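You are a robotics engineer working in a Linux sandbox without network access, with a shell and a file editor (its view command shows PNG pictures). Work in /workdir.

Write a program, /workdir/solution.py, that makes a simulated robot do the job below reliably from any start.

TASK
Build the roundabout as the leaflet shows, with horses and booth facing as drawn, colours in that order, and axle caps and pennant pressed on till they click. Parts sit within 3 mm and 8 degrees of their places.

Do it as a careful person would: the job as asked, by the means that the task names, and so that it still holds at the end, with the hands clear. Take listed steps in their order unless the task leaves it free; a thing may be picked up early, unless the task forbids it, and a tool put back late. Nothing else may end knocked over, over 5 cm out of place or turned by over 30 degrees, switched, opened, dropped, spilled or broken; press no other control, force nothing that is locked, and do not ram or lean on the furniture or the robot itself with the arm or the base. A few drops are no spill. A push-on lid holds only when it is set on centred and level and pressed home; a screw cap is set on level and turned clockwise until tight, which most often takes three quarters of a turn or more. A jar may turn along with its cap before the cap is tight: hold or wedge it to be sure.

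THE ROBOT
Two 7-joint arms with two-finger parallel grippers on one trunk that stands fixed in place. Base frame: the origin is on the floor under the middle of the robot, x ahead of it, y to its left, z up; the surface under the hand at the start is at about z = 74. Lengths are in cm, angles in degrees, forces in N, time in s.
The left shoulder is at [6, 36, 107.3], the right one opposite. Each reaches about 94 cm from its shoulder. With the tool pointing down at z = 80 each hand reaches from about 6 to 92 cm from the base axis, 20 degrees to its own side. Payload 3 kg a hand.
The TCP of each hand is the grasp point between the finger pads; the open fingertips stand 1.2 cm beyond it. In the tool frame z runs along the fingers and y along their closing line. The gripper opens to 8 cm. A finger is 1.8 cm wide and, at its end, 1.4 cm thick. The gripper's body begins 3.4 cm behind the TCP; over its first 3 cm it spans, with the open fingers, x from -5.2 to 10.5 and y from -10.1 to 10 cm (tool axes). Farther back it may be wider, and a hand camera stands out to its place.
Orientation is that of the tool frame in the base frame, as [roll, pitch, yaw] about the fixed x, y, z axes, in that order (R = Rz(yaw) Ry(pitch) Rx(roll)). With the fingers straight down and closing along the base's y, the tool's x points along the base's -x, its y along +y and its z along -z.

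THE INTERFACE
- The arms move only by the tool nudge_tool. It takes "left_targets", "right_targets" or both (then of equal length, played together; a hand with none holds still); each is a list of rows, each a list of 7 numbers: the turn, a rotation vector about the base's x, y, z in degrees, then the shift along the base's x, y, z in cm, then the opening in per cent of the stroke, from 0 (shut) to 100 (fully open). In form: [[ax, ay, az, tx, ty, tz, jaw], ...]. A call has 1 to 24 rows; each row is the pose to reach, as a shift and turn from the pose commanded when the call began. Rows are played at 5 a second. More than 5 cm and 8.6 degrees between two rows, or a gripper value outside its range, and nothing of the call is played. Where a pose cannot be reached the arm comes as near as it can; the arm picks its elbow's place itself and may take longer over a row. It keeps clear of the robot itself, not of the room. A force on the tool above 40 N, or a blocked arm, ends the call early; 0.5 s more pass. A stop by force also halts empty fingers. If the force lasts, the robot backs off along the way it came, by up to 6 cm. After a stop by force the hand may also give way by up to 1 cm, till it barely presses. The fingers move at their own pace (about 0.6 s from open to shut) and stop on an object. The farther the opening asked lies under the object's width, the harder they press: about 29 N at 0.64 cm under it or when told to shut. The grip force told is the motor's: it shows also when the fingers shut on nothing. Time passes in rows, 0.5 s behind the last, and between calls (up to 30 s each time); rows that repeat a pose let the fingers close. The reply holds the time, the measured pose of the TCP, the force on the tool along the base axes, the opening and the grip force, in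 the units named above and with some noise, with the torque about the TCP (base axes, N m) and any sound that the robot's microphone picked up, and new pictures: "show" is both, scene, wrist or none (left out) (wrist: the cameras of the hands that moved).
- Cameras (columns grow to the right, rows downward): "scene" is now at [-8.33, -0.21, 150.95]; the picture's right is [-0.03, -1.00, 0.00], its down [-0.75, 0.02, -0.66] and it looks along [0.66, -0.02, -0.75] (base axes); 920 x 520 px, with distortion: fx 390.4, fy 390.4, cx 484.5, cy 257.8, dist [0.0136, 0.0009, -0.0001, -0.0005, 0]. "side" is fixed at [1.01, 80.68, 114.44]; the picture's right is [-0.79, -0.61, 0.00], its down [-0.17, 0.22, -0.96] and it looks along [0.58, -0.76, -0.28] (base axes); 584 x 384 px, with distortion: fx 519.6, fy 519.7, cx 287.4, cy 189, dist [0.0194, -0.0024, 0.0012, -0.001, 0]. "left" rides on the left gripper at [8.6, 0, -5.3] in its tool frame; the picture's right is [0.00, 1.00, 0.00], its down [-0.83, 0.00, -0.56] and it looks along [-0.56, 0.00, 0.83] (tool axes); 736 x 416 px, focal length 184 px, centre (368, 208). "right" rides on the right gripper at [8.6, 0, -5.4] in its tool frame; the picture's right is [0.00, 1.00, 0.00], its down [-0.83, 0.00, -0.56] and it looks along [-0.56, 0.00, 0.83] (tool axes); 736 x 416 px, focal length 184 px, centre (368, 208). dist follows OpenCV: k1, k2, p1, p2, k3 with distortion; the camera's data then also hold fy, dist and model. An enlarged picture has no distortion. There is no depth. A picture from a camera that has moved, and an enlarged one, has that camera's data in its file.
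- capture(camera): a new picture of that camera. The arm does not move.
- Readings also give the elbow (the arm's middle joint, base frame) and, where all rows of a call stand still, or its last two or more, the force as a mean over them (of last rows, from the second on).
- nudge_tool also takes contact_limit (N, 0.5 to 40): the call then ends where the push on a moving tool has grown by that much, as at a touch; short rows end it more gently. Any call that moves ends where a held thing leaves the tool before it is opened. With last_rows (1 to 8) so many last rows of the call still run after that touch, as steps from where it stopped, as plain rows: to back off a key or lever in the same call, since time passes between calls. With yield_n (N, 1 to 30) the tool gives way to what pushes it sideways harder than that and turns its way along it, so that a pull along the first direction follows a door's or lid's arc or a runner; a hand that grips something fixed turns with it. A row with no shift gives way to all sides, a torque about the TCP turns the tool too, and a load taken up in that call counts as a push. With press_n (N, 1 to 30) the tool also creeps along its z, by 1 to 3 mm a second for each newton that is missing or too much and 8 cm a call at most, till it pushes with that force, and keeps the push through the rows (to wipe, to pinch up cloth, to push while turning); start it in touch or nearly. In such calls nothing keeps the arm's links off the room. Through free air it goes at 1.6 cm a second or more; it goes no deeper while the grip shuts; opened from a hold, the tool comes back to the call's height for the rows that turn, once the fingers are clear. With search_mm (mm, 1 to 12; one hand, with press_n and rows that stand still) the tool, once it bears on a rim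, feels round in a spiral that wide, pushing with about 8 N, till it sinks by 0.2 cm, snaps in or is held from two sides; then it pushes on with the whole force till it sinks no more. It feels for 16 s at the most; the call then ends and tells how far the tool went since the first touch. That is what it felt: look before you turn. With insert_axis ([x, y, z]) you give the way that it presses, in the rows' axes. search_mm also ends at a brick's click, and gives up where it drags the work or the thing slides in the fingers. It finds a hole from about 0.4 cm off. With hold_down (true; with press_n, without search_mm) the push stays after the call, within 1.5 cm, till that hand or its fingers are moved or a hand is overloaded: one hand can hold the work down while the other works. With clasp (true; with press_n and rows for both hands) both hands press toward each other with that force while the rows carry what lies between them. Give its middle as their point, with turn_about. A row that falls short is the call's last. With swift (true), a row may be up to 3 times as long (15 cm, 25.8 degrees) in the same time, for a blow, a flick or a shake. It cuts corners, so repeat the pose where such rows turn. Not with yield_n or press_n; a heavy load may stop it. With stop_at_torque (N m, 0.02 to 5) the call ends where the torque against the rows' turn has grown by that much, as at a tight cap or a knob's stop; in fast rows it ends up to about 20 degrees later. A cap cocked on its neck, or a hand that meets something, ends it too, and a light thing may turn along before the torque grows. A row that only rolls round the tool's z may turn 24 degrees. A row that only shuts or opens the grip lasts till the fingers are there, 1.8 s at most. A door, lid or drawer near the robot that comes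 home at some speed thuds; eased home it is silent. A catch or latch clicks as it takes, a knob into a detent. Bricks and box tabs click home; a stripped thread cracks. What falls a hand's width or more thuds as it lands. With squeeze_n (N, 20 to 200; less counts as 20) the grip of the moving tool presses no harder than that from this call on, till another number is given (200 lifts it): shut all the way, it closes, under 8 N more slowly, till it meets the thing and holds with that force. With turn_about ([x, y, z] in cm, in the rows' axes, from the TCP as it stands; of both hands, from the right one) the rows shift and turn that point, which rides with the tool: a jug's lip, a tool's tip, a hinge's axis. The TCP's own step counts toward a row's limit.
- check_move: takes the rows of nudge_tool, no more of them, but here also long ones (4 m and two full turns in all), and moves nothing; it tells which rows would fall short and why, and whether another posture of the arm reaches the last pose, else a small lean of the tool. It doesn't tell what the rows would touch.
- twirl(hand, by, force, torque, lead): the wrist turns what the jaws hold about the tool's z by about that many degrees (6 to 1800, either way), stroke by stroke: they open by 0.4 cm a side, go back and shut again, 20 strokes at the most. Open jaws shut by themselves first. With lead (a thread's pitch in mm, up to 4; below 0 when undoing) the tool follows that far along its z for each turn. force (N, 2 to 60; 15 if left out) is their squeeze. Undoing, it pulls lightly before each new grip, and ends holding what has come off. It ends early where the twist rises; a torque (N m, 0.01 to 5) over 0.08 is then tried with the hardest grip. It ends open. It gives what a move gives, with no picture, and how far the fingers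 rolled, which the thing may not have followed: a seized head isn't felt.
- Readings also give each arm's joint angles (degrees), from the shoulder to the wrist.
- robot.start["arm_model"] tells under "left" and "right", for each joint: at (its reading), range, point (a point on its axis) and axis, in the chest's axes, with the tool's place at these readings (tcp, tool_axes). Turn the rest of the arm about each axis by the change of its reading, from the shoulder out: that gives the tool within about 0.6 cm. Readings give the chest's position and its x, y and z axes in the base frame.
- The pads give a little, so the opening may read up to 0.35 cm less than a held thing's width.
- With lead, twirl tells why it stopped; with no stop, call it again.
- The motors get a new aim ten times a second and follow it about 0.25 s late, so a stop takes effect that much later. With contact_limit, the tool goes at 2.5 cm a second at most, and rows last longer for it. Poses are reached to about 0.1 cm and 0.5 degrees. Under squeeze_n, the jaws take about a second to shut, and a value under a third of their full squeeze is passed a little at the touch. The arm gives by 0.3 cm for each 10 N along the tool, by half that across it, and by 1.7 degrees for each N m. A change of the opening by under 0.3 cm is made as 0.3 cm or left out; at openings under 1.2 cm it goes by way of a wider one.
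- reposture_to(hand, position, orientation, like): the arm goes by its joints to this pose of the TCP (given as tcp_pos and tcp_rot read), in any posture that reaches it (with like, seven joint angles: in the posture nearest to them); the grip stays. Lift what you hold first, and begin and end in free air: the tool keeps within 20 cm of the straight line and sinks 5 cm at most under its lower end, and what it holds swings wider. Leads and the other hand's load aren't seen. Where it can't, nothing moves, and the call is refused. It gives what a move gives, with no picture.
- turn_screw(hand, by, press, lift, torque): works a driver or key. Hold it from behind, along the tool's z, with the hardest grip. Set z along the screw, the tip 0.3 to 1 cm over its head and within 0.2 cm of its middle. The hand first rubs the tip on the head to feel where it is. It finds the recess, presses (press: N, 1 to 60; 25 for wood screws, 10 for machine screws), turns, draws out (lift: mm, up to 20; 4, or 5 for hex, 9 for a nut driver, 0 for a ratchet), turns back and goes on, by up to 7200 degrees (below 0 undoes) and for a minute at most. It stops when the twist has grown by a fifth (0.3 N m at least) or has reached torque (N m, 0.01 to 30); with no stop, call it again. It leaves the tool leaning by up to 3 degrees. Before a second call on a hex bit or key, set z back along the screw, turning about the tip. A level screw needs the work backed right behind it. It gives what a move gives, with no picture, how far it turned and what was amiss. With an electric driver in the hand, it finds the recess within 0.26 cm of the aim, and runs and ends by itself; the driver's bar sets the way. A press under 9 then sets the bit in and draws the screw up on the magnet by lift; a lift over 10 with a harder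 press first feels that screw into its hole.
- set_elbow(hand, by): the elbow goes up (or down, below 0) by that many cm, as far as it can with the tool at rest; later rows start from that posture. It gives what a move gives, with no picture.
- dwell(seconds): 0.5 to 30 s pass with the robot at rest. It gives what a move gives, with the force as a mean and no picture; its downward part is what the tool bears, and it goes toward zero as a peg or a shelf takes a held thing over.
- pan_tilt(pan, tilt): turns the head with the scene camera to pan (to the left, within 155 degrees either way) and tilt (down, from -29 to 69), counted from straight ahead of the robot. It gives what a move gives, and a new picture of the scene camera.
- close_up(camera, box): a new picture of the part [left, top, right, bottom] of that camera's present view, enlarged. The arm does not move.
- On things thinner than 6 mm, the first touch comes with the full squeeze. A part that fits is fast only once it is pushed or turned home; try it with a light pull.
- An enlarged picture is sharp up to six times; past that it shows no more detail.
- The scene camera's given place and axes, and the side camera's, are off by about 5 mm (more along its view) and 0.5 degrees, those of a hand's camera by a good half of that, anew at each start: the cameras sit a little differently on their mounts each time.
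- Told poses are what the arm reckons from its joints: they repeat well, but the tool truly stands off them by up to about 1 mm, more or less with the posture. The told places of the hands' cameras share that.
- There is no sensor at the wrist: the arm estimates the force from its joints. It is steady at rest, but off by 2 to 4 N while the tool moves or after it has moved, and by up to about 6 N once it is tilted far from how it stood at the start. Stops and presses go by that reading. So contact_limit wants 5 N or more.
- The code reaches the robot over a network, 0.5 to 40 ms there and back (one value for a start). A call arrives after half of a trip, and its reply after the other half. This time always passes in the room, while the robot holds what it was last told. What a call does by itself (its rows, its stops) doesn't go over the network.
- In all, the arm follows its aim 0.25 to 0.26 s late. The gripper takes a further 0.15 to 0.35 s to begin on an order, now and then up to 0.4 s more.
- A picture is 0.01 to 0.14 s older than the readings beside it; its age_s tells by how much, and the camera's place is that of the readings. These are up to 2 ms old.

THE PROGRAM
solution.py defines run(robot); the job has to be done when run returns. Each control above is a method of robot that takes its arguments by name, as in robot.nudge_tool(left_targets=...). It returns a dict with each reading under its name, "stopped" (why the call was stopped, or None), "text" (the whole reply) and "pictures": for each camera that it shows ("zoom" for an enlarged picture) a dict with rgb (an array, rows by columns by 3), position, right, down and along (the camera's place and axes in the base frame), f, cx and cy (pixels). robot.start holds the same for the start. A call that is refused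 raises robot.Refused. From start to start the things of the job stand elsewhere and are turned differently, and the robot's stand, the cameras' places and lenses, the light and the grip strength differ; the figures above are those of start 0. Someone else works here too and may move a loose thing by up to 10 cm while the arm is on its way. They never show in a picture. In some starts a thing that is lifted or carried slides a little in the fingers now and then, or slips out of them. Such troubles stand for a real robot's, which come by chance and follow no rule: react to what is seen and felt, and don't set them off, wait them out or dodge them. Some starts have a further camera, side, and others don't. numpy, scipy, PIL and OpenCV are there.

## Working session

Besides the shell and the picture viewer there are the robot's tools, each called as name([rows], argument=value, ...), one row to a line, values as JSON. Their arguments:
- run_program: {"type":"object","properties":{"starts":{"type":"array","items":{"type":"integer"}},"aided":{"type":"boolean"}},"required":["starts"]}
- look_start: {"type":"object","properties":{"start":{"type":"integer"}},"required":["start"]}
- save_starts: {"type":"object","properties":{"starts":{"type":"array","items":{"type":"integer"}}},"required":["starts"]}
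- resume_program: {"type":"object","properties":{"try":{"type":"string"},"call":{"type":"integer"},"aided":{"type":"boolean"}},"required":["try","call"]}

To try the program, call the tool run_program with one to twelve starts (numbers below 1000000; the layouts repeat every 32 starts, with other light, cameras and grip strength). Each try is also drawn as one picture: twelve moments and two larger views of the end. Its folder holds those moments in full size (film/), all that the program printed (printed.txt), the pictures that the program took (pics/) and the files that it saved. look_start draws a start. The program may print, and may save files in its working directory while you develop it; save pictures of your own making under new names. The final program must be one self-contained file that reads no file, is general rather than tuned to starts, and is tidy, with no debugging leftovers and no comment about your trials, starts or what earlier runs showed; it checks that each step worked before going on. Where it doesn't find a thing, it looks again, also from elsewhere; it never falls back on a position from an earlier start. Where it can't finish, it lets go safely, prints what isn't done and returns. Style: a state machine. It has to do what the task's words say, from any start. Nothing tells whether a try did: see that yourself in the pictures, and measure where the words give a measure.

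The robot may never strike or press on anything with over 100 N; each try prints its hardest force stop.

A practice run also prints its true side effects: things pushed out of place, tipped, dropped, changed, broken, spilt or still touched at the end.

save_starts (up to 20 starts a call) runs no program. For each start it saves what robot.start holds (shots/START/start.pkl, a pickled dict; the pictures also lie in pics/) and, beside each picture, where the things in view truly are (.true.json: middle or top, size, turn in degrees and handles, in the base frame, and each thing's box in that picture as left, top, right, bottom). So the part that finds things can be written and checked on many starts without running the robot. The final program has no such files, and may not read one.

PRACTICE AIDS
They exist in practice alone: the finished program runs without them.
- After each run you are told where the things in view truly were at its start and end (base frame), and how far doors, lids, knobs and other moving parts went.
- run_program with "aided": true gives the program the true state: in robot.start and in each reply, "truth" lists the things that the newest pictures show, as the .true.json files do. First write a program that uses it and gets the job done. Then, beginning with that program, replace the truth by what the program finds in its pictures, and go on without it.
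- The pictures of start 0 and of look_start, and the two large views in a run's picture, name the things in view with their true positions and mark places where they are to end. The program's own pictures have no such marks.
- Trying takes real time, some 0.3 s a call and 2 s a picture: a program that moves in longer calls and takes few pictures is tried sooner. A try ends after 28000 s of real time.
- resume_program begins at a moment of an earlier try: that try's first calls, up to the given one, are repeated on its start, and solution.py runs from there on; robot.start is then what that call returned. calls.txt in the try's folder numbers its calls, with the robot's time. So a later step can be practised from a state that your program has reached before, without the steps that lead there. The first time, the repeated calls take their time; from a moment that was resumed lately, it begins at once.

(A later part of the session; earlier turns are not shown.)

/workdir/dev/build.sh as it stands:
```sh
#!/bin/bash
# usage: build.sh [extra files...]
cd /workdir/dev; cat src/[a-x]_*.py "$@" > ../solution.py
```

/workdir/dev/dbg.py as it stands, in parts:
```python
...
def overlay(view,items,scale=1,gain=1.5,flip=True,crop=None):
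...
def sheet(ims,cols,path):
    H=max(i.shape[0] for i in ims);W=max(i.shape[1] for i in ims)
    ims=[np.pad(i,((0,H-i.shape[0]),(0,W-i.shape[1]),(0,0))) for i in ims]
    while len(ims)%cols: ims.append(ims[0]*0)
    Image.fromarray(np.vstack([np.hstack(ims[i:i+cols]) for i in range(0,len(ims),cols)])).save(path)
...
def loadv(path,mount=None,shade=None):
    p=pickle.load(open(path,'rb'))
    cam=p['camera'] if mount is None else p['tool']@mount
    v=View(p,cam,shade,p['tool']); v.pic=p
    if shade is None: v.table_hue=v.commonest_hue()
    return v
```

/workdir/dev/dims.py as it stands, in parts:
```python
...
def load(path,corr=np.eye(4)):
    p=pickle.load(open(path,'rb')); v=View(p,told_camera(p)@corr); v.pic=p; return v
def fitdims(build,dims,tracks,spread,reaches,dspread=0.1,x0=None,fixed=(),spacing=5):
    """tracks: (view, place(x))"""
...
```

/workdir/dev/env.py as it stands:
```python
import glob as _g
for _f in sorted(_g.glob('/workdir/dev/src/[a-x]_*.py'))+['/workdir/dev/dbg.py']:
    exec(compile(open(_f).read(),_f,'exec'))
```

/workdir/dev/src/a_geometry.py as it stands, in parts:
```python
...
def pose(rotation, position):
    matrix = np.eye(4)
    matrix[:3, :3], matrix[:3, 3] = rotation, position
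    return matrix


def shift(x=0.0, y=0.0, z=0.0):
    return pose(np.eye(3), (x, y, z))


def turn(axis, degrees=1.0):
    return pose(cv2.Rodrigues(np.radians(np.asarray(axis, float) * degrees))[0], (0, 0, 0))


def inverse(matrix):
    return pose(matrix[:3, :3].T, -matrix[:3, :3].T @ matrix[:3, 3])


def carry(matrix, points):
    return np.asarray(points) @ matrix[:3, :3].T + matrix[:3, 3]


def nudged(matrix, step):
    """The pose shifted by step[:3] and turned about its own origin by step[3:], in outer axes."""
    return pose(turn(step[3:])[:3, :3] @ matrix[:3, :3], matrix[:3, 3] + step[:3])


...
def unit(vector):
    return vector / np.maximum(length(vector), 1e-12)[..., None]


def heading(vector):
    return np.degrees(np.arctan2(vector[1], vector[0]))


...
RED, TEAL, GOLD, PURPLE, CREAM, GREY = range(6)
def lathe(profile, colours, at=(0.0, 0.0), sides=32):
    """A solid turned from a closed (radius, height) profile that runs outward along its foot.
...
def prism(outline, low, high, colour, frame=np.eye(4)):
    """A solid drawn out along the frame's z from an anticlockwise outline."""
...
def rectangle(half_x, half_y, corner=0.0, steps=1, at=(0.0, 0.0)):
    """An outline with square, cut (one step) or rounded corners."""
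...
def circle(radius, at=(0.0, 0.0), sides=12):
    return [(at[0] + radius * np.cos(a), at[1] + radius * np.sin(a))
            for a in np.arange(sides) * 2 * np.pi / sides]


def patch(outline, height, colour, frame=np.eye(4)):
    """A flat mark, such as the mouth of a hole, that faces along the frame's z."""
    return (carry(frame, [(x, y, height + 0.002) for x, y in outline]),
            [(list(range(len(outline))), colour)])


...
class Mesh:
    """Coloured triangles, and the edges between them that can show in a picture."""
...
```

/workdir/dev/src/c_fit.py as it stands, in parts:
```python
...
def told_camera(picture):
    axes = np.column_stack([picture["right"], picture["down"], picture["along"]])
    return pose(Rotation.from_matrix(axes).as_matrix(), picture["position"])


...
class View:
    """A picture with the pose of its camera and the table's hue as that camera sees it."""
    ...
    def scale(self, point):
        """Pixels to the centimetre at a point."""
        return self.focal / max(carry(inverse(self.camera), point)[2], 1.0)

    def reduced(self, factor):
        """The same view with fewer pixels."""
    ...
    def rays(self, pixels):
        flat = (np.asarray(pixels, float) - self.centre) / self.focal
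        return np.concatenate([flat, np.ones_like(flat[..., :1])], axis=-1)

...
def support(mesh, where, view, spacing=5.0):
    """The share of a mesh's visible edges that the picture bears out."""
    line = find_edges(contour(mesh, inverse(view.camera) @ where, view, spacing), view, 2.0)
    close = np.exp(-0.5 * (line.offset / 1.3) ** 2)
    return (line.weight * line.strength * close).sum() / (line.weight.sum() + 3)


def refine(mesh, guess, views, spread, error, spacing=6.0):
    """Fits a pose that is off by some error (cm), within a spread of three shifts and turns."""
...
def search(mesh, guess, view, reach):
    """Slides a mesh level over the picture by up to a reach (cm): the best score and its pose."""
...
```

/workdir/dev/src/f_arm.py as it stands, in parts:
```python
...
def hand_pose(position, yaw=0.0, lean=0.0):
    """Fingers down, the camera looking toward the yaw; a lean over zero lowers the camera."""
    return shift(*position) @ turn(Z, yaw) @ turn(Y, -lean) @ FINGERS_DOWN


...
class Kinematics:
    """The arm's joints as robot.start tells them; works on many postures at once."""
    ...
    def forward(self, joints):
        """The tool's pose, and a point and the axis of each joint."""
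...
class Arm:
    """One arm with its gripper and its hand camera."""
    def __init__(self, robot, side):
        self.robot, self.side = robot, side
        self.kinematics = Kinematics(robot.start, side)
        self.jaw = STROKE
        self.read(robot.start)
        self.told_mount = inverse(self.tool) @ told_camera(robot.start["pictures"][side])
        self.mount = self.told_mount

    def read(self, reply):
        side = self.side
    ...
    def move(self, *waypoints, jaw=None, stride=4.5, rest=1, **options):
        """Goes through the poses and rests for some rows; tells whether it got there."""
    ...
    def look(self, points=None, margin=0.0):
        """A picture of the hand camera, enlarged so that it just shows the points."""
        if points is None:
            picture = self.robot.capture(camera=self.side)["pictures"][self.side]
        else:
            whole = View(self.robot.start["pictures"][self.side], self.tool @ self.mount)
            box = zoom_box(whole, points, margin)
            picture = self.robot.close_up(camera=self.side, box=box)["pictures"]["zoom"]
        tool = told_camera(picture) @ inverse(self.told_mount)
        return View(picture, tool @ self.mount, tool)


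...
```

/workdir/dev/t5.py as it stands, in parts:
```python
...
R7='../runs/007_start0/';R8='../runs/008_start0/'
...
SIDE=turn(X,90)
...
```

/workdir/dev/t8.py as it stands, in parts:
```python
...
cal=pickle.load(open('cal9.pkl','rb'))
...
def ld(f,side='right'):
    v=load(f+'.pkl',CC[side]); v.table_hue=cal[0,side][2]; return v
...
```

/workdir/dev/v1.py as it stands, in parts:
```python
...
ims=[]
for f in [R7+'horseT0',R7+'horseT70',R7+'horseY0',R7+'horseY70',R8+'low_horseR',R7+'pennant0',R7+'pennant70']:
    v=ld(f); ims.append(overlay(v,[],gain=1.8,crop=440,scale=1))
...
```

View /workdir/dev/s1.png

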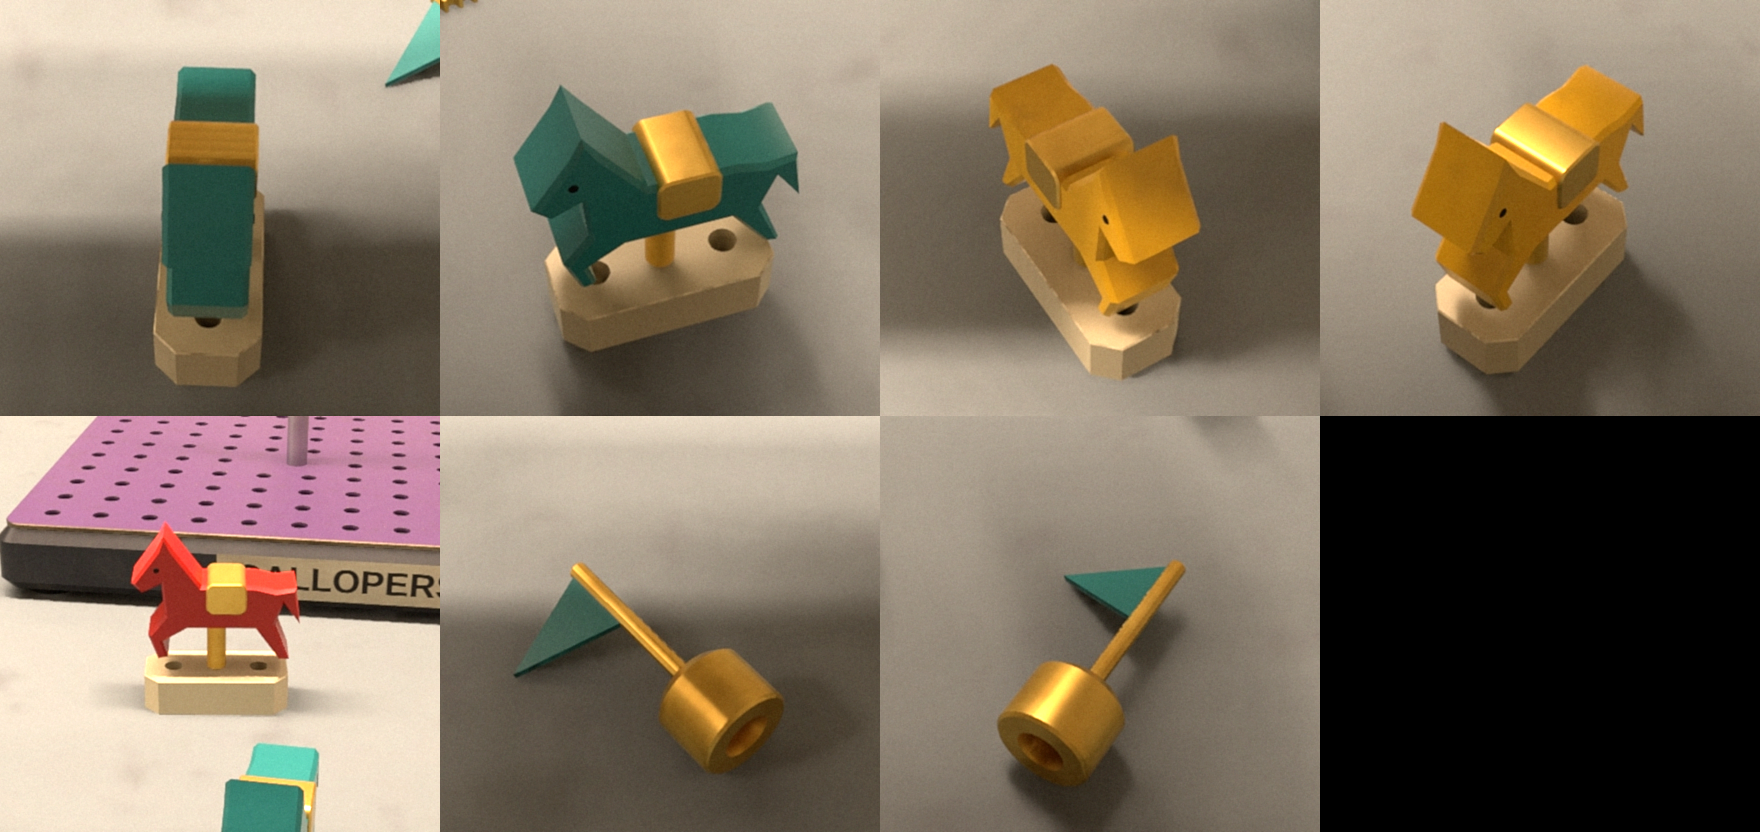

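```bash
cd /workdir/dev; cat > t9.py <<'EOF'
from t8 import *
OUT=[(-1.52,1.03),(-1.32,1.03),(-0.85,1.7),(0.55,1.7),(1.0,1.42),(0.92,1.08),(1.12,1.03),(1.28,1.55),(1.0,1.9),(1.0,2.7),(1.38,2.5),(1.6,2.75),(0.95,3.85),(0.25,2.65),(-0.7,2.6),(-1.2,2.5),(-1.6,2.6),(-1.7,1.85),(-1.4,2.3),(-1.27,1.95)]
def horse(colour=RED,px=1.5,py=.7,pc=.35,ph=.75,hx=.9,hr=.19,w=.5,sx0=-.62,sx1=.18,sz0=2.0,sz1=2.7,sw=.58,rp=.18,**o):
    out=[(o[f'x{i}'],o[f'z{i}']) for i in range(len(OUT))]
    return Mesh(prism(rectangle(px,py,pc),0,ph,CREAM),*[patch(circle(hr,(s*hx,0)),ph,GREY) for s in(-1,1)],prism(circle(rp),ph,1.75,GOLD),prism(out,-w,w,colour,SIDE),
       prism(rectangle((sx1-sx0)/2,(sz1-sz0)/2,.1,1,((sx0+sx1)/2,(sz0+sz1)/2)),-sw,sw,GOLD,SIDE))
d=dict(px=1.5,py=.7,pc=.35,ph=.75,hx=.9,hr=.19,w=.5,sx0=-.62,sx1=.18,sz0=2.0,sz1=2.7,sw=.58,rp=.18)
for i,(x,z) in enumerate(OUT): d[f'x{i}']=x; d[f'z{i}']=z
if os.path.exists('horse.pkl'): d=pickle.load(open('horse.pkl','rb'))
items=[(R7+'horseT0',TEAL,(46.4,7.1,178)),(R7+'horseT70',TEAL,(46.4,7.1,178)),(R7+'horseY0',GOLD,(65.7,-15.8,-148)),(R7+'horseY70',GOLD,(65.7,-15.8,-148)),(R8+'low_horseR',RED,(54.1,9,98))]
V=[];Ts=[]
for f,c,(x,y,yaw) in items:
    v=ld(f); m=horse(c,**d); T=shift(x,y,74)@turn(Z,yaw)
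    T=refine(m,search(m,T,v.reduced(20/v.scale(T[:3,3])),.6)[1],[v],[.1,.1,.02,0,0,1],.06); V.append(v);Ts.append(T); print(T[:3,3],heading(T[:,0]),support(m,T,v))
def place(i,v): return lambda x: inverse(v.camera)@nudged(Ts[i],np.r_[x[4*i:4*i+3],0,0,x[4*i+3]])
d,xx=fitdims(horse,d,[(v,place(i,v)) for i,v in enumerate(V)],[.1,.1,.02,1]*5,[7,6,5,4,3,3,2,2],dspread=.05,spacing=3)
print(xx); pickle.dump(d,open('horse.pkl','wb'))
print([(round(float(d[f'x{i}']),2),round(float(d[f'z{i}']),2)) for i in range(len(OUT))])
ims=[overlay(v,[(horse(**d),v.camera@place(i,v)(xx))],crop=330,gain=1.8,scale=2)[100:800] for i,v in enumerate(V)]
sheet(ims,3,'s1.png')
EOF
rm -f horse.pkl; python t9.py >/dev/null; python t9.py
```

```text
[46.408  7.117 74.005] 177.92652090703572 0.7980733411626291
[46.412  7.069 74.002] 178.14985084588702 0.656426571971622
[ 65.701 -15.731  74.004] -148.4463569185794 0.7455261066742012
[ 65.691 -15.794  73.998] -148.1044769444824 0.7092577699333497
[54.148  8.996 74.004] 98.11533282090048 0.6451926044304073
px=1.506(±0.003), py=0.708(±0.002), pc=0.306(±0.003), ph=0.751(±0.004), hx=0.902(±0.005), hr=0.185(±0.004), w=0.495(±0.002), sx0=-0.609(±0.004), sx1=0.180(±0.004), sz0=1.969(±0.010), sz1=2.897(±0.005), sw=0.527(±0.003), rp=0.188(±0.005), x0=-1.537(±0.021), z0=1.037(±0.046), x1=-1.310(±0.026), z1=1.010(±0.034), x2=-0.848(±0.017), z2=1.916(±0.011), x3=0.625(±0.027), z3=1.929(±0.011), x4=1.134(±0.014), z4=1.485(±0.028), x5=1.010(±0.013), z5=1.076(±0.038), x6=1.129(±0.017), z6=1.041(±0.028), x7=1.388(±0.006), z7=1.687(±0.011), x8=0.982(±0.010), z8=2.037(±0.019), x9=1.042(±0.009), z9=2.738(±0.025), x10=1.361(±0.037), z10=2.604(±0.023), x11=1.679(±0.005), z11=2.803(±0.009), x12=0.928(±0.007), z12=3.819(±0.009), x13=0.273(±0.008), z13=2.708(±0.018), x14=-0.733(±0.041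), z14=2.730(±0.011), x15=-1.235(±0.029), z15=2.614(±0.010), x16=-1.619(±0.009), z16=2.727(±0.011), x17=-1.698(±0.016), z17=1.968(±0.028), x18=-1.316(±0.019), z18=2.407(±0.027), x19=-1.177(±0.014), z19=2.009(±0.034)  rms 0.35
[-0.023 -0.001  0.017 -0.034  0.002 -0.007 -0.005 -0.09  -0.014  0.001  0.006 -0.002 -0.    -0.006 -0.004 -0.172 -0.044 -0.009 -0.001  0.144]
[(-1.54, 1.04), (-1.31, 1.01), (-0.85, 1.92), (0.63, 1.93), (1.13, 1.49), (1.01, 1.08), (1.13, 1.04), (1.39, 1.69), (0.98, 2.04), (1.04, 2.74), (1.36, 2.6), (1.68, 2.8), (0.93, 3.82), (0.27, 2.71), (-0.73, 2.73), (-1.23, 2.61), (-1.62, 2.73), (-1.7, 1.97), (-1.32, 2.41), (-1.18, 2.01)]
```

View /workdir/dev/s1.png

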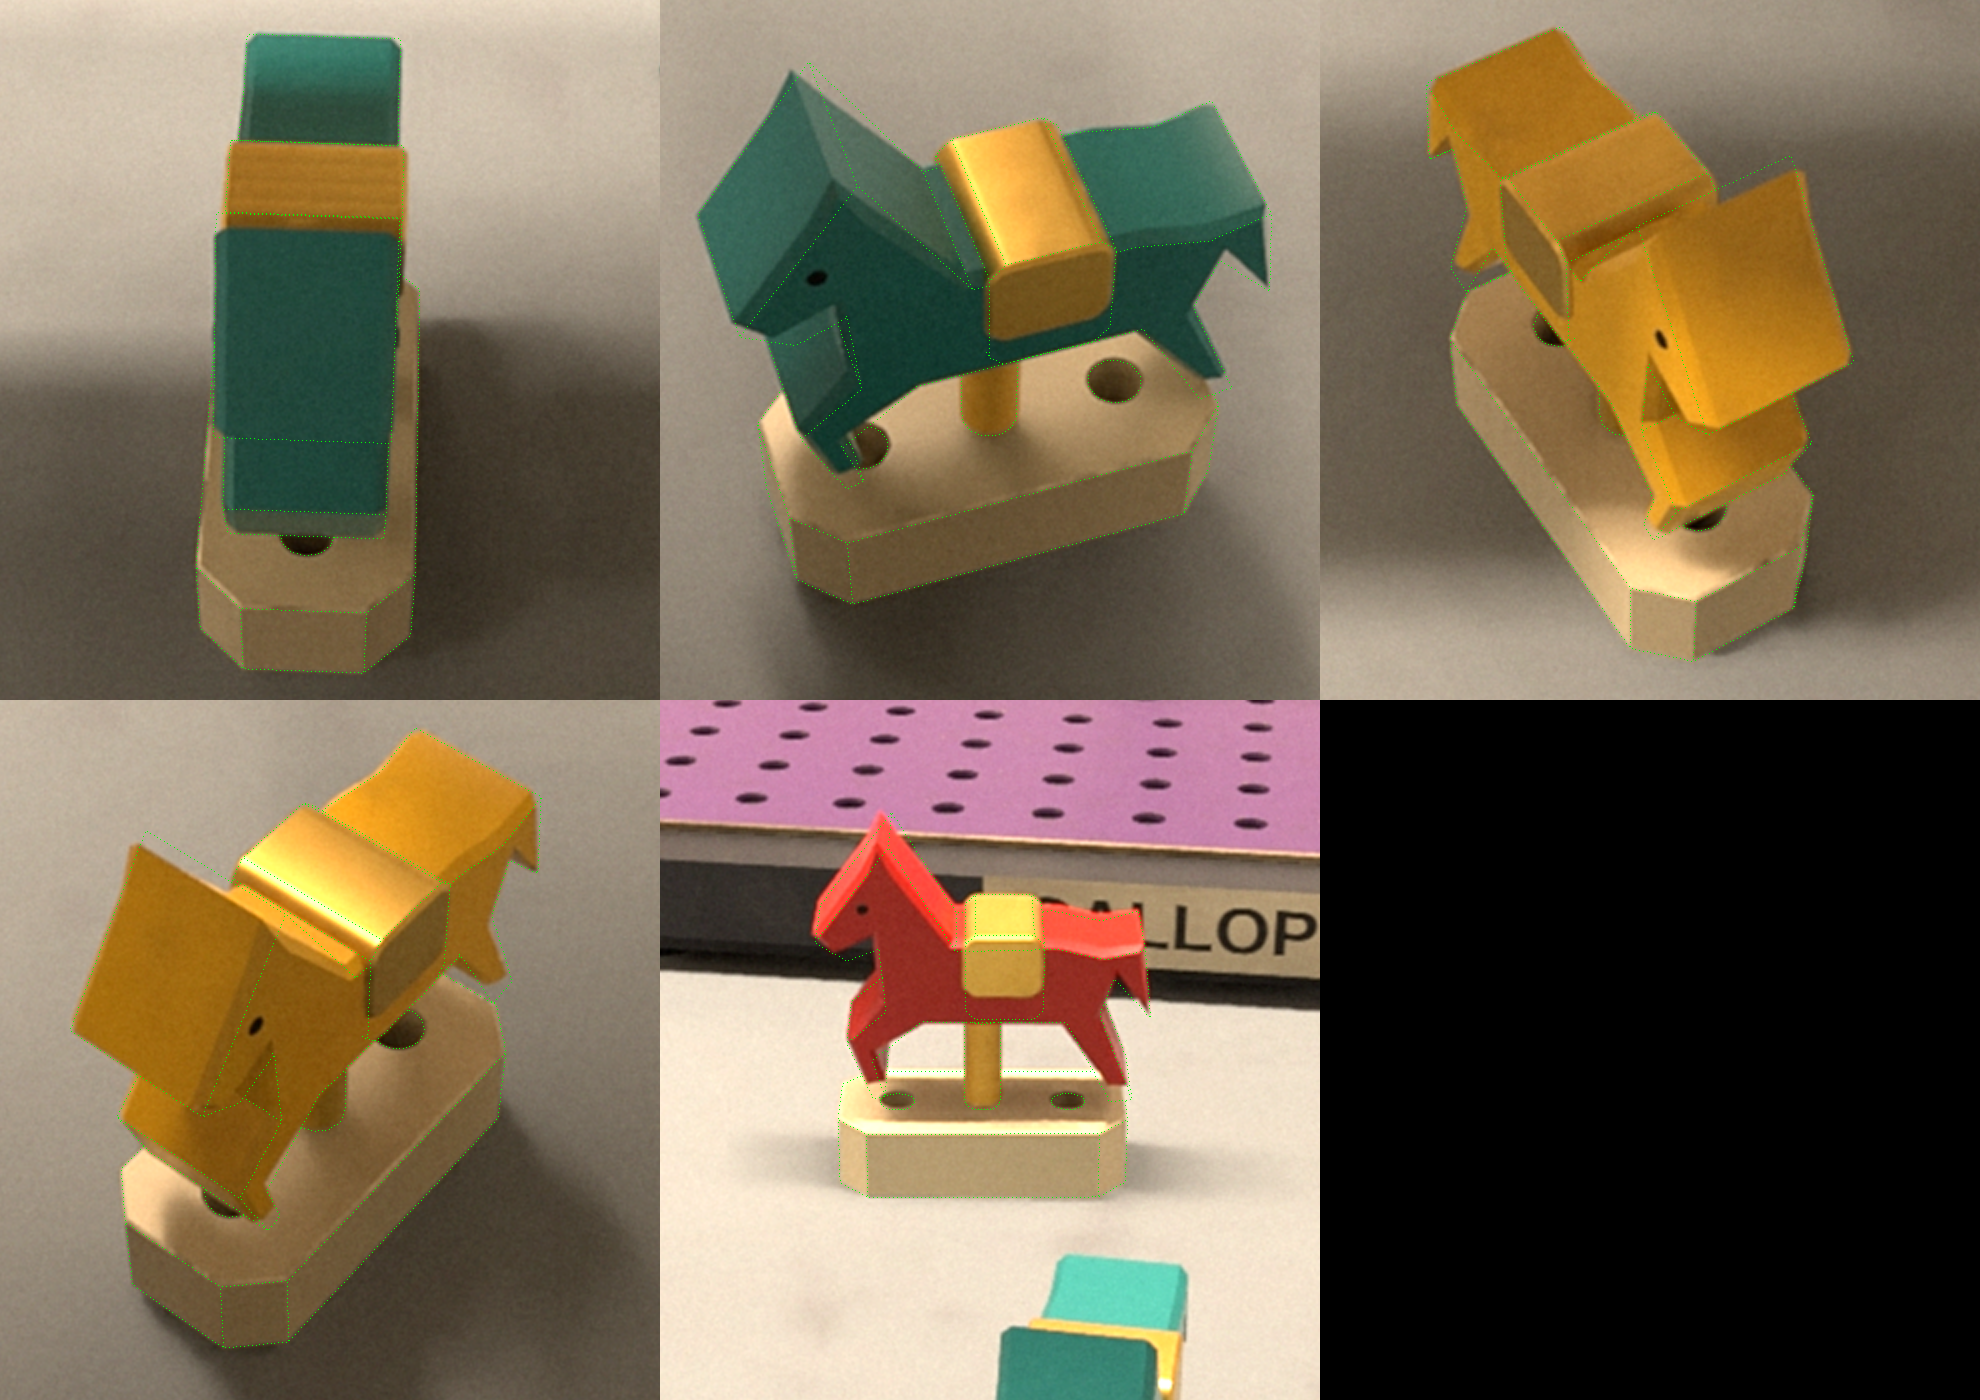

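```bash
cd /workdir/dev; python - <<'EOF'
s=open('t9.py').read()
import re
s=re.sub(r"OUT=\[.*\]\n","OUT=[(-1.5,1.2),(-1.32,1.18),(-0.85,1.92),(0.63,1.93),(1.13,1.6),(1.02,1.25),(1.17,1.2),(1.39,1.69),(1.06,2.05),(1.1,2.95),(1.52,2.68),(1.68,2.82),(1.2,3.55),(1.05,3.88),(0.85,3.55),(0.3,2.71),(-0.73,2.73),(-1.23,2.61),(-1.62,2.73),(-1.7,1.97),(-1.36,2.41),(-1.18,2.01)]\n",s,count=1)
s=s.replace("d=dict(px=1.5,py=.7,pc=.35,ph=.75,hx=.9,hr=.19,w=.5,sx0=-.62,sx1=.18,sz0=2.0,sz1=2.7,sw=.58,rp=.18)","d=dict(px=1.5,py=.7,pc=.3,ph=.75,hx=.9,hr=.19,w=.495,sx0=-.61,sx1=.18,sz0=2.22,sz1=2.9,sw=.53,rp=.18)")
open('t9.py','w').write(s)
EOF
rm horse.pkl; python t9.py | tail -3; cp s1.png s2.png
cat > t10.py <<'EOF'
from t8 import *
from scipy.optimize import least_squares
def pennant(R,h,c,r,dh,rp,hp,f0,f1,fx,fz): return Mesh(lathe([(0,dh),(r,dh),(r,0),(R-c,0),(R,c),(R,h-c),(R-c,h),(0,h)],GOLD),lathe([(0,h),(rp,h),(rp,hp),(0,hp)],GOLD,sides=12),prism([(rp,f0),(fx,fz),(rp,f1)],-.02,.02,TEAL,SIDE))
V=[ld(R7+'pennant0'),ld(R7+'pennant70'),ld(R8+'low_pennant')]
def tri(px):
    A=[];b=[]
    for v,(x,y) in zip(V,px):
        p=np.array([736-1-(x+148),416-1-y]); d=unit(v.rays(p)@v.camera[:3,:3].T); P=np.eye(3)-np.outer(d,d); A.append(P); b.append(P@v.camera[:3,3])
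    return np.linalg.lstsq(np.vstack(A),np.concatenate(b),rcond=None)[0]
tip=tri([(577-440,568-416),(1178-880,566-416)]); flag=tri([(515-440,676-416),(1064-880,577-416)]); foot=tri([(746-440,735-416),(1040-880,749-416)])
print(tip,flag,foot); z=unit(tip-foot); x=unit((flag-foot)-(flag-foot)@z*z); T=pose(np.c_[x,np.cross(z,x),z],foot); print(carry(inverse(T),[tip,flag]))
d=dict(R=.7,h=1.05,c=.06,r=.33,dh=.8,rp=.11,hp=3.75,f0=2.6,f1=3.7,fx=1.7,fz=3.1)
def place(i,v): return lambda x: inverse(shift(*x[6+3*i:9+3*i])@v.camera)@nudged(T,x[:6])
d,xx=fitdims(pennant,d,[(v,place(i,v)) for i,v in enumerate(V)],np.r_[.1,.1,.1,3,3,3,[.02]*9],[9,7,6,5,4,3,3,2,2],dspread=.07,spacing=3)
T=nudged(T,xx[:6]); print(T)
sheet([overlay(v,[(pennant(**d),v.camera@place(i,v)(np.r_[np.zeros(6),xx[6:]]))],crop=330,gain=1.8,scale=2)[100:800] for i,v in enumerate(V)],3,'s1.png')
EOF
python t10.py; python -c "
from env import *
sheet([np.array(Image.open('s2.png')),np.array(Image.open('s1.png'))],1,'s3.png')"
```

```text
px=1.506(±0.003), py=0.706(±0.002), pc=0.305(±0.003), ph=0.753(±0.004), hx=0.902(±0.005), hr=0.184(±0.004), w=0.495(±0.001), sx0=-0.606(±0.004), sx1=0.182(±0.004), sz0=2.194(±0.008), sz1=2.903(±0.005), sw=0.529(±0.003), rp=0.187(±0.005), x0=-1.480(±0.011), z0=1.214(±0.025), x1=-1.298(±0.024), z1=1.194(±0.031), x2=-0.812(±0.018), z2=1.923(±0.010), x3=0.622(±0.031), z3=1.929(±0.011), x4=1.118(±0.018), z4=1.625(±0.019), x5=1.001(±0.009), z5=1.286(±0.025), x6=1.222(±0.015), z6=1.198(±0.025), x7=1.389(±0.006), z7=1.691(±0.011), x8=1.011(±0.007), z8=2.085(±0.013), x9=1.118(±0.010), z9=2.898(±0.017), x10=1.516(±0.034), z10=2.700(±0.022), x11=1.683(±0.006), z11=2.811(±0.009), x12=1.137(±0.017), z12=3.529(±0.027), x13=1.047(±0.006), z13=3.840(±0.009), x14=0.848(±0.029), z14=3.551(±0.041), x15=0.281(±0.007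), z15=2.738(±0.013), x16=-0.738(±0.041), z16=2.734(±0.011), x17=-1.243(±0.029), z17=2.618(±0.010), x18=-1.618(±0.009), z18=2.733(±0.011), x19=-1.686(±0.015), z19=1.990(±0.022), x20=-1.355(±0.015), z20=2.496(±0.024), x21=-1.162(±0.011), z21=2.045(±0.024)  rms 0.33
[-0.012  0.002  0.016 -0.006  0.004  0.009 -0.008 -0.001  0.002 -0.001  0.005  0.029  0.004  0.011 -0.013  0.003  0.003 -0.003  0.     0.171]
[(-1.48, 1.21), (-1.3, 1.19), (-0.81, 1.92), (0.62, 1.93), (1.12, 1.62), (1.0, 1.29), (1.22, 1.2), (1.39, 1.69), (1.01, 2.08), (1.12, 2.9), (1.52, 2.7), (1.68, 2.81), (1.14, 3.53), (1.05, 3.84), (0.85, 3.55), (0.28, 2.74), (-0.74, 2.73), (-1.24, 2.62), (-1.62, 2.73), (-1.69, 1.99), (-1.35, 2.5), (-1.16, 2.04)]
[52.022  3.442 74.613] [50.551  4.308 73.985] [49.134  1.13  74.626]
[[0.    0.    3.699]
 [1.715 0.    3.094]]
R=0.697(±0.002), h=1.007(±0.005), c=0.046(±0.003), r=0.349(±0.005), dh=0.835(±0.037), rp=0.123(±0.002), hp=3.679(±0.015), f0=2.553(±0.011), f1=3.625(±0.014), fx=1.694(±0.021), fz=3.116(±0.017)  rms 0.31
[[-0.585 -0.232  0.777 49.119]
 [ 0.725  0.279  0.63   1.116]
 [-0.363  0.932  0.005 74.651]
 [ 0.     0.     0.     1.   ]]
```

View /workdir/dev/s1.png

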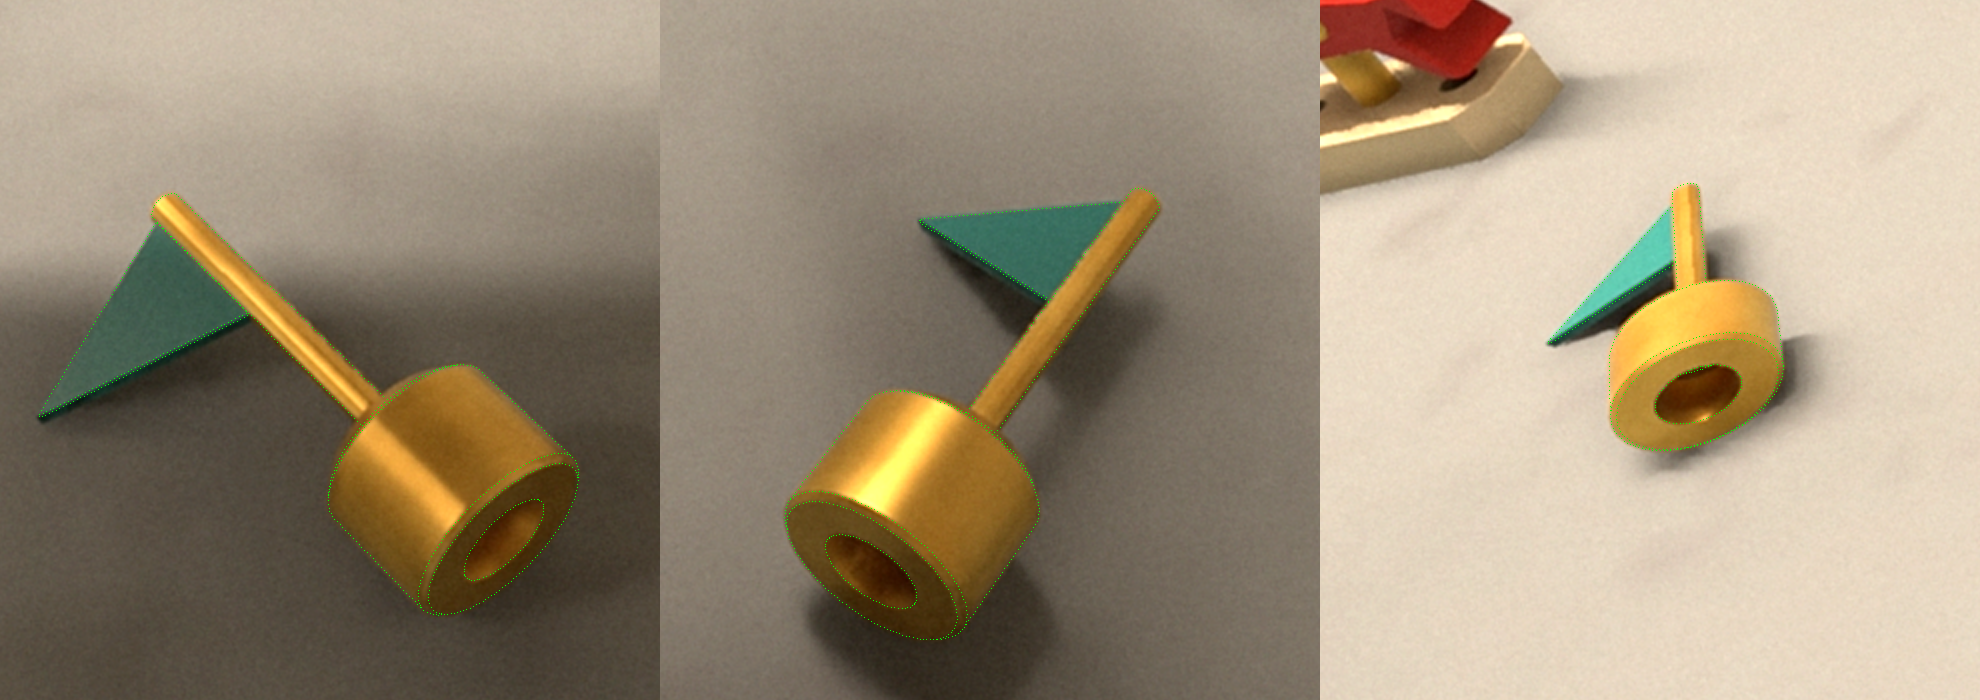

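```bash
cd /workdir/dev; python - <<'EOF'
s=open('src/f_arm.py').read()
s=s.replace('''        self.told_mount = inverse(self.tool) @ told_camera(robot.start["pictures"][side])
        self.mount = self.told_mount
''','''        self.told_mount = inverse(self.tool) @ told_camera(robot.start["pictures"][side])
        self.mount = self.told_mount
        self.table_hue = None
''').replace("return View(picture, tool @ self.mount, tool)","return View(picture, tool @ self.mount, self.table_hue, tool)")
open('src/f_arm.py','w').write(s)
EOF
cat > x_probe.py <<'EOF'

def run(robot):
    L,R=Arm(robot,'left'),Arm(robot,'right')
    L.move(hand_pose((40,37,122)))
    M=np.array([64.69,8.05,76.0])
    def probe(yaw,lean,side,h,jaw):
        d=np.array([np.cos(np.radians(yaw)),np.sin(np.radians(yaw)),0]); n=np.array([-d[1],d[0],0])
        away=d*(1 if lean<0 else -1)
        p=M+n*side+Z*h
        R.move(hand_pose(p+away*3+Z*(17-h),yaw,lean),jaw=jaw); R.move(hand_pose(p+away*3,yaw,lean),rest=3)
        f0=R.force.copy()
        ok=R.move(hand_pose(p-away*2.5,yaw,lean),stride=.25,contact_limit=5)
        print('probe',yaw,lean,side,h,ok,'offset',round((R.tool[:3,3]-p)@away,2),(R.force-f0).round(1),R.stopped)
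        R.move(hand_pose(p+away*3,yaw,lean)); R.move(hand_pose(p+away*3+Z*(17-h),yaw,lean))
    R.move(hand_pose((55,-5,100),90))
    probe(180,-35,4.6,6.2,2); probe(180,-35,-4.6,6.2,2); probe(180,-25,4.6,6.2,2); probe(180,-45,4.6,6.2,2)
    probe(180,-35,0,6.2,2); probe(180,-25,0,6.2,2); probe(180,-45,0,6.2,2)
    for lean in(-38,-45):
        p=M+Z*14-X*.5; R.move(hand_pose(p+Z*2,180,lean),jaw=2.5); R.move(hand_pose(p-Z*6,180,lean),rest=3); f0=R.force.copy()
        ok=R.move(hand_pose(p-Z*12,180,lean),stride=.25,contact_limit=5); print('down',lean,ok,(R.tool[:3,3]-M).round(2),(R.force-f0).round(1),R.stopped)
        R.move(hand_pose(p+Z*3,180,lean))
    R.move(hand_pose(M+(-5,0,19),30,0))
    probe(30,35,4.6,7.5,2); probe(30,35,0,7.5,2)
    print(R.text)
EOF
./build.sh x_probe.py
```

```text
(no output)
```

run_program(starts=[0], aided=true)

```text
start 0: the program ran to its end; ended at 110 s after 57 calls; force stops 0; side effects: none; picture: runs/010_start0/film.png
truly, at the start (base frame, cm): thrust collar middle [63.5, -6.7, 74.4], turned 61.0 degrees; large gear middle [44.8, 17.3, 75.2], turned 26.0 degrees; idler gear middle [43.0, -3.0, 74.5], turned -11.0 degrees; red crank wheel middle [53.0, -29.7, 75.5], turned 108.0 degrees; pay booth middle [42.5, -9.6, 76.1], turned 164.0 degrees; roundabout deck middle [63.5, 29.1, 75.0], turned -28.0 degrees; red horse middle [54.1, 9.0, 75.9], turned 98.0 degrees; teal horse middle [71.7, -27.3, 75.9], turned 158.0 degrees; yellow horse middle [75.5, -5.9, 75.9], turned -77.0 degrees; red horse middle [80.2, -7.5, 75.9], turned -162.0 degrees; teal horse middle [46.4, 7.1, 75.9], turned 178.0 degrees; yellow horse middle [65.7, -15.8, 75.9], turned -148.0 degrees; purple striped drum middle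 [50.5, -17.8, 75.1], turned 42.0 degrees; red striped drum middle [58.7, -12.6, 75.1], turned 60.0 degrees; striped canopy middle [82.7, -31.7, 75.3], turned -91.0 degrees; axle cap middle [71.7, -20.4, 74.5], turned 88.0 degrees
truly, at the end (base frame, cm): thrust collar middle [63.5, -6.7, 74.4], turned 61.0 degrees; large gear middle [44.8, 17.3, 75.2], turned 26.0 degrees; idler gear middle [43.0, -3.0, 74.5], turned -11.0 degrees; red crank wheel middle [53.0, -29.7, 75.5], turned 108.0 degrees; pay booth middle [42.5, -9.6, 76.1], turned 164.0 degrees; roundabout deck middle [63.5, 29.1, 75.0], turned -28.0 degrees; red horse middle [54.1, 9.0, 75.9], turned 98.0 degrees; teal horse middle [71.7, -27.3, 75.9], turned 158.0 degrees; yellow horse middle [75.5, -5.9, 75.9], turned -77.0 degrees; red horse middle [80.2, -7.5, 75.9], turned -162.0 degrees; teal horse middle [46.4, 7.1, 75.9], turned 178.0 degrees; yellow horse middle [65.7, -15.8, 75.9], turned -148.0 degrees; purple striped drum middle [50.5, -17.8, 75.1], turned 42.0 degrees; red striped drum middle [58.7, -12.6, 75.1], turned 60.0 degrees; striped canopy middle [82.7, -31.7, 75.3], turned -91.0 degrees; axle cap middle [71.7, -20.4, 74.5], turned 88.0 degrees
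0 -45 4.6 6.2 False offset -1.07 [-2.  -0.3 -1.6] stopped in row 18 (right hand): the force on the tool changed by as much as was asked; the commanded pose now lies on the row's line, as far along as the tool got
probe 180 -35 0 6.2 False offset -0.39 [ 0.3 -0.2  0. ] stopped in row 16 (right hand): the force on the tool changed by as much as was asked; the commanded pose now lies on the row's line, as far along as the tool got
probe 180 -25 0 6.2 False offset 0.31 [ 0.8  0.5 -1.3] stopped in row 12 (right hand): the force on the tool changed by as much as was asked; the commanded pose now lies on the row's line, as far along as the tool got
probe 180 -45 0 6.2 False offset -1.07 [-1.3  0.3 -1.2] stopped in row 19 (right hand): the force on the tool changed by as much as was asked; the commanded pose now lies on the row's line, as far along as the tool got
down -38 False [-0.43 -0.06  3.34] [-1.2 -1.2 -0.2] stopped in row 21 (right hand): the force on the tool changed by as much as was asked; the commanded pose now lies on the row's line, as far along as the tool got
down -45 False [-0.54  0.03  2.83] [0.2 0.7 0.6] stopped in row 23 (right hand): the force on the tool changed by as much as was asked; the commanded pose now lies on the row's line, as far along as the tool got
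probe 30 35 4.6 7.5 False offset -0.41 [-1.  -0.7 -1.2] stopped in row 16 (right hand): the force on the tool changed by as much as was asked; the commanded pose now lies on the row's line, as far along as the tool got
probe 30 35 0 7.5 False offset 0.22 [ 1.4 -1.7  0.6] stopped in row 14 (right hand): the force on the tool changed by as much as was asked; the commanded pose now lies on the row's line, as far along as the tool got
t: 109.9
left_tcp_pos: [40.03, 37.01, 122.0]
left_tcp_rot: [180.0, 0.0, 180.0]
left_force: [-1.2, -0.3, -2.7]
left_wrist_torque: [0.1, 0.04, -0.13]
left_opening: 7.99
left_grasp_force: 0.1
left_joint angles: [1.6, -39.3, -2.3, 133.0, -1.5, 86.3, -0.1]
left_elbow: [-7.59, 36.69, 136.99]
right_tcp_pos: [62.07, 6.55, 92.96]
right_tcp_rot: [-179.8, 34.9, -150.3]
right_force: [0.0, -0.2, -1.6]
right_wrist_torque: [0.01, -0.01, -0.04]
right_opening: 1.95
right_grasp_force: 0.0
right_joint angles: [42.2, 28.3, -7.3, 115.2, -19.5, 2.3, 26.4]
right_elbow: [23.1, -21.9, 131.3]
right joints allow a turn about the tool's z of: [160.0, -270.0]
chest position: [0.01, -0.0, 107.31]
chest axes: [[1.0, 0.0, 0.0], [0.0, 1.0, 0.0], [0.0, 0.0, 1.0]]
head pan, tilt: [-1.5, 48.5]
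```

```bash
cd /workdir; cut -c1-70 runs/010_start0/printed.txt | head -12; head -30 runs/010_start0/calls.txt | cut -c1-200
```

```text
probe 180 -35 4.6 6.2 False offset -0.4 [ 0.1 -1.4 -0.3] stopped in ro
probe 180 -35 -4.6 6.2 False offset -0.4 [-0.6 -1.3  0.2] stopped in r
probe 180 -25 4.6 6.2 False offset 0.31 [-1.5  1.1  0.9] stopped in ro
probe 180 -45 4.6 6.2 False offset -1.07 [-2.  -0.3 -1.6] stopped in r
probe 180 -35 0 6.2 False offset -0.39 [ 0.3 -0.2  0. ] stopped in row
probe 180 -25 0 6.2 False offset 0.31 [ 0.8  0.5 -1.3] stopped in row 
probe 180 -45 0 6.2 False offset -1.07 [-1.3  0.3 -1.2] stopped in row
down -38 False [-0.43 -0.06  3.34] [-1.2 -1.2 -0.2] stopped in row 21 
down -45 False [-0.54  0.03  2.83] [0.2 0.7 0.6] stopped in row 23 (ri
probe 30 35 4.6 7.5 False offset -0.41 [-1.  -0.7 -1.2] stopped in row
probe 30 35 0 7.5 False offset 0.22 [ 1.4 -1.7  0.6] stopped in row 14
t: 109.9
1 2.5 s nudge_tool
2 5.7 s nudge_tool
3 8.9 s nudge_tool
4 10.7 s nudge_tool
5 14.4 s nudge_tool
6 15.3 s nudge_tool
7 16.6 s nudge_tool
8 17.9 s nudge_tool
9 19.6 s nudge_tool
10 23.4 s nudge_tool
11 24.3 s nudge_tool
12 25.6 s nudge_tool
13 26.9 s nudge_tool
14 28.6 s nudge_tool
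15 31.7 s nudge_tool
16 32.6 s nudge_tool
17 33.9 s nudge_tool
18 35.2 s nudge_tool
19 36.9 s nudge_tool
20 41.0 s nudge_tool
21 41.9 s nudge_tool
22 43.2 s nudge_tool
23 44.3 s nudge_tool
24 46.0 s nudge_tool
25 49.7 s nudge_tool
26 50.6 s nudge_tool
27 51.9 s nudge_tool
28 53.0 s nudge_tool
29 54.7 s nudge_tool
30 57.7 s nudge_tool
```

```bash
cd /workdir/dev; cat > t11.py <<'EOF'
from t8 import *
import t6
names=[f'{k}{i}' for i in range(5) for k in('base','basez','mast')]
V=[ld(R7+n) for n in names]; B0=cal[0,'right'][1]
def place(i,v): return lambda x: inverse(shift(*x[4+3*i:7+3*i])@v.camera)@nudged(B0,np.r_[x[:3],0,0,x[3]])
d,x=fitdims(t2.build,t6.dims,[(v,place(k//3,v)) for k,v in enumerate(V)],np.r_[.05,.05,.02,.2,[.03]*15],[6,5,4,3,2,2],dspread=.08)
print(x)
st=pickle.load(open('../shots/0/start.pkl','rb')); print(st.keys()); print(st['arm_model']['right']['range'],st['arm_model']['left']['range'])
k=Kinematics(st,'right'); T,P,A=k.forward(np.array([st['right_joint angles']])); print(P[0],T[0][:3,3],st['right_elbow'])
ims=[]
for f in(R8+'low_booth2',R8+'low_canopy',R8+'low_base'): ims.append(overlay(ld(f),[],gain=1.5))
v=loadv('../runs/009_start0/survey_left0.pkl',cal[0,'left'][0]); ims.append(overlay(v,[],gain=1.8,scale=6)[1000:1416,3750:])
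sheet(ims,2,'s1.png')
EOF
python t11.py
```

```text
cx=1.693(±0.002), hx=8.683(±0.003), hy=5.995(±0.003), rc=0.496(±0.021), rh=0.208(±0.001), rm=0.296(±0.001), hm=13.041(±0.010), tm=0.222(±0.030), rmt=0.171(±0.008), xi=5.497(±0.004), xc=8.593(±0.004), rs=0.488(±0.002), hs=0.762(±0.009), ra=0.197(±0.002), hi=2.788(±0.012), hc=2.790(±0.011), ta=0.167(±0.023), rat=0.095(±0.005), xb=8.290(±0.005), yb=4.395(±0.009), db=0.799(±0.004), rp=0.200(±0.004), hp=0.907(±0.015), tp=0.178(±0.037), rpt=0.097(±0.007)  rms 0.3
[-0.003  0.011 -0.012 -0.004 -0.006 -0.014  0.029  0.015  0.045 -0.008 -0.046 -0.027  0.042 -0.001 -0.019 -0.008  0.038  0.01  -0.028]
dict_keys(['stopped', 'text', 't', 'left_tcp_pos', 'left_tcp_rot', 'left_force', 'left_wrist_torque', 'left_opening', 'left_grasp_force', 'left_joint angles', 'left_elbow', 'right_tcp_pos', 'right_tcp_rot', 'right_force', 'right_wrist_torque', 'right_opening', 'right_grasp_force', 'right_joint angles', 'right_elbow', 'chest position', 'chest axes', 'head pan, tilt', 'pictures', 'arm_model'])
[[-164.0, 164.0], [-99.0, 99.0], [-164.0, 164.0], [6.0, 174.0], [-164.0, 164.0], [-33.0, 179.0], [-209.0, 119.0]] [[-164.0, 164.0], [-99.0, 99.0], [-164.0, 164.0], [6.0, 174.0], [-164.0, 164.0], [-33.0, 179.0], [-209.0, 119.0]]
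[[  6.024 -35.998 107.31 ]
 [  6.024 -35.998 107.31 ]
 [ -6.016 -36.082 136.53 ]
 [  1.594 -35.584 139.67 ]
 [ 39.304 -33.647 128.836]
 [ 39.304 -33.647 128.836]
 [ 48.105 -33.239 118.145]] [ 48.115 -33.24  108.145] [1.62, -35.59, 139.7]
```

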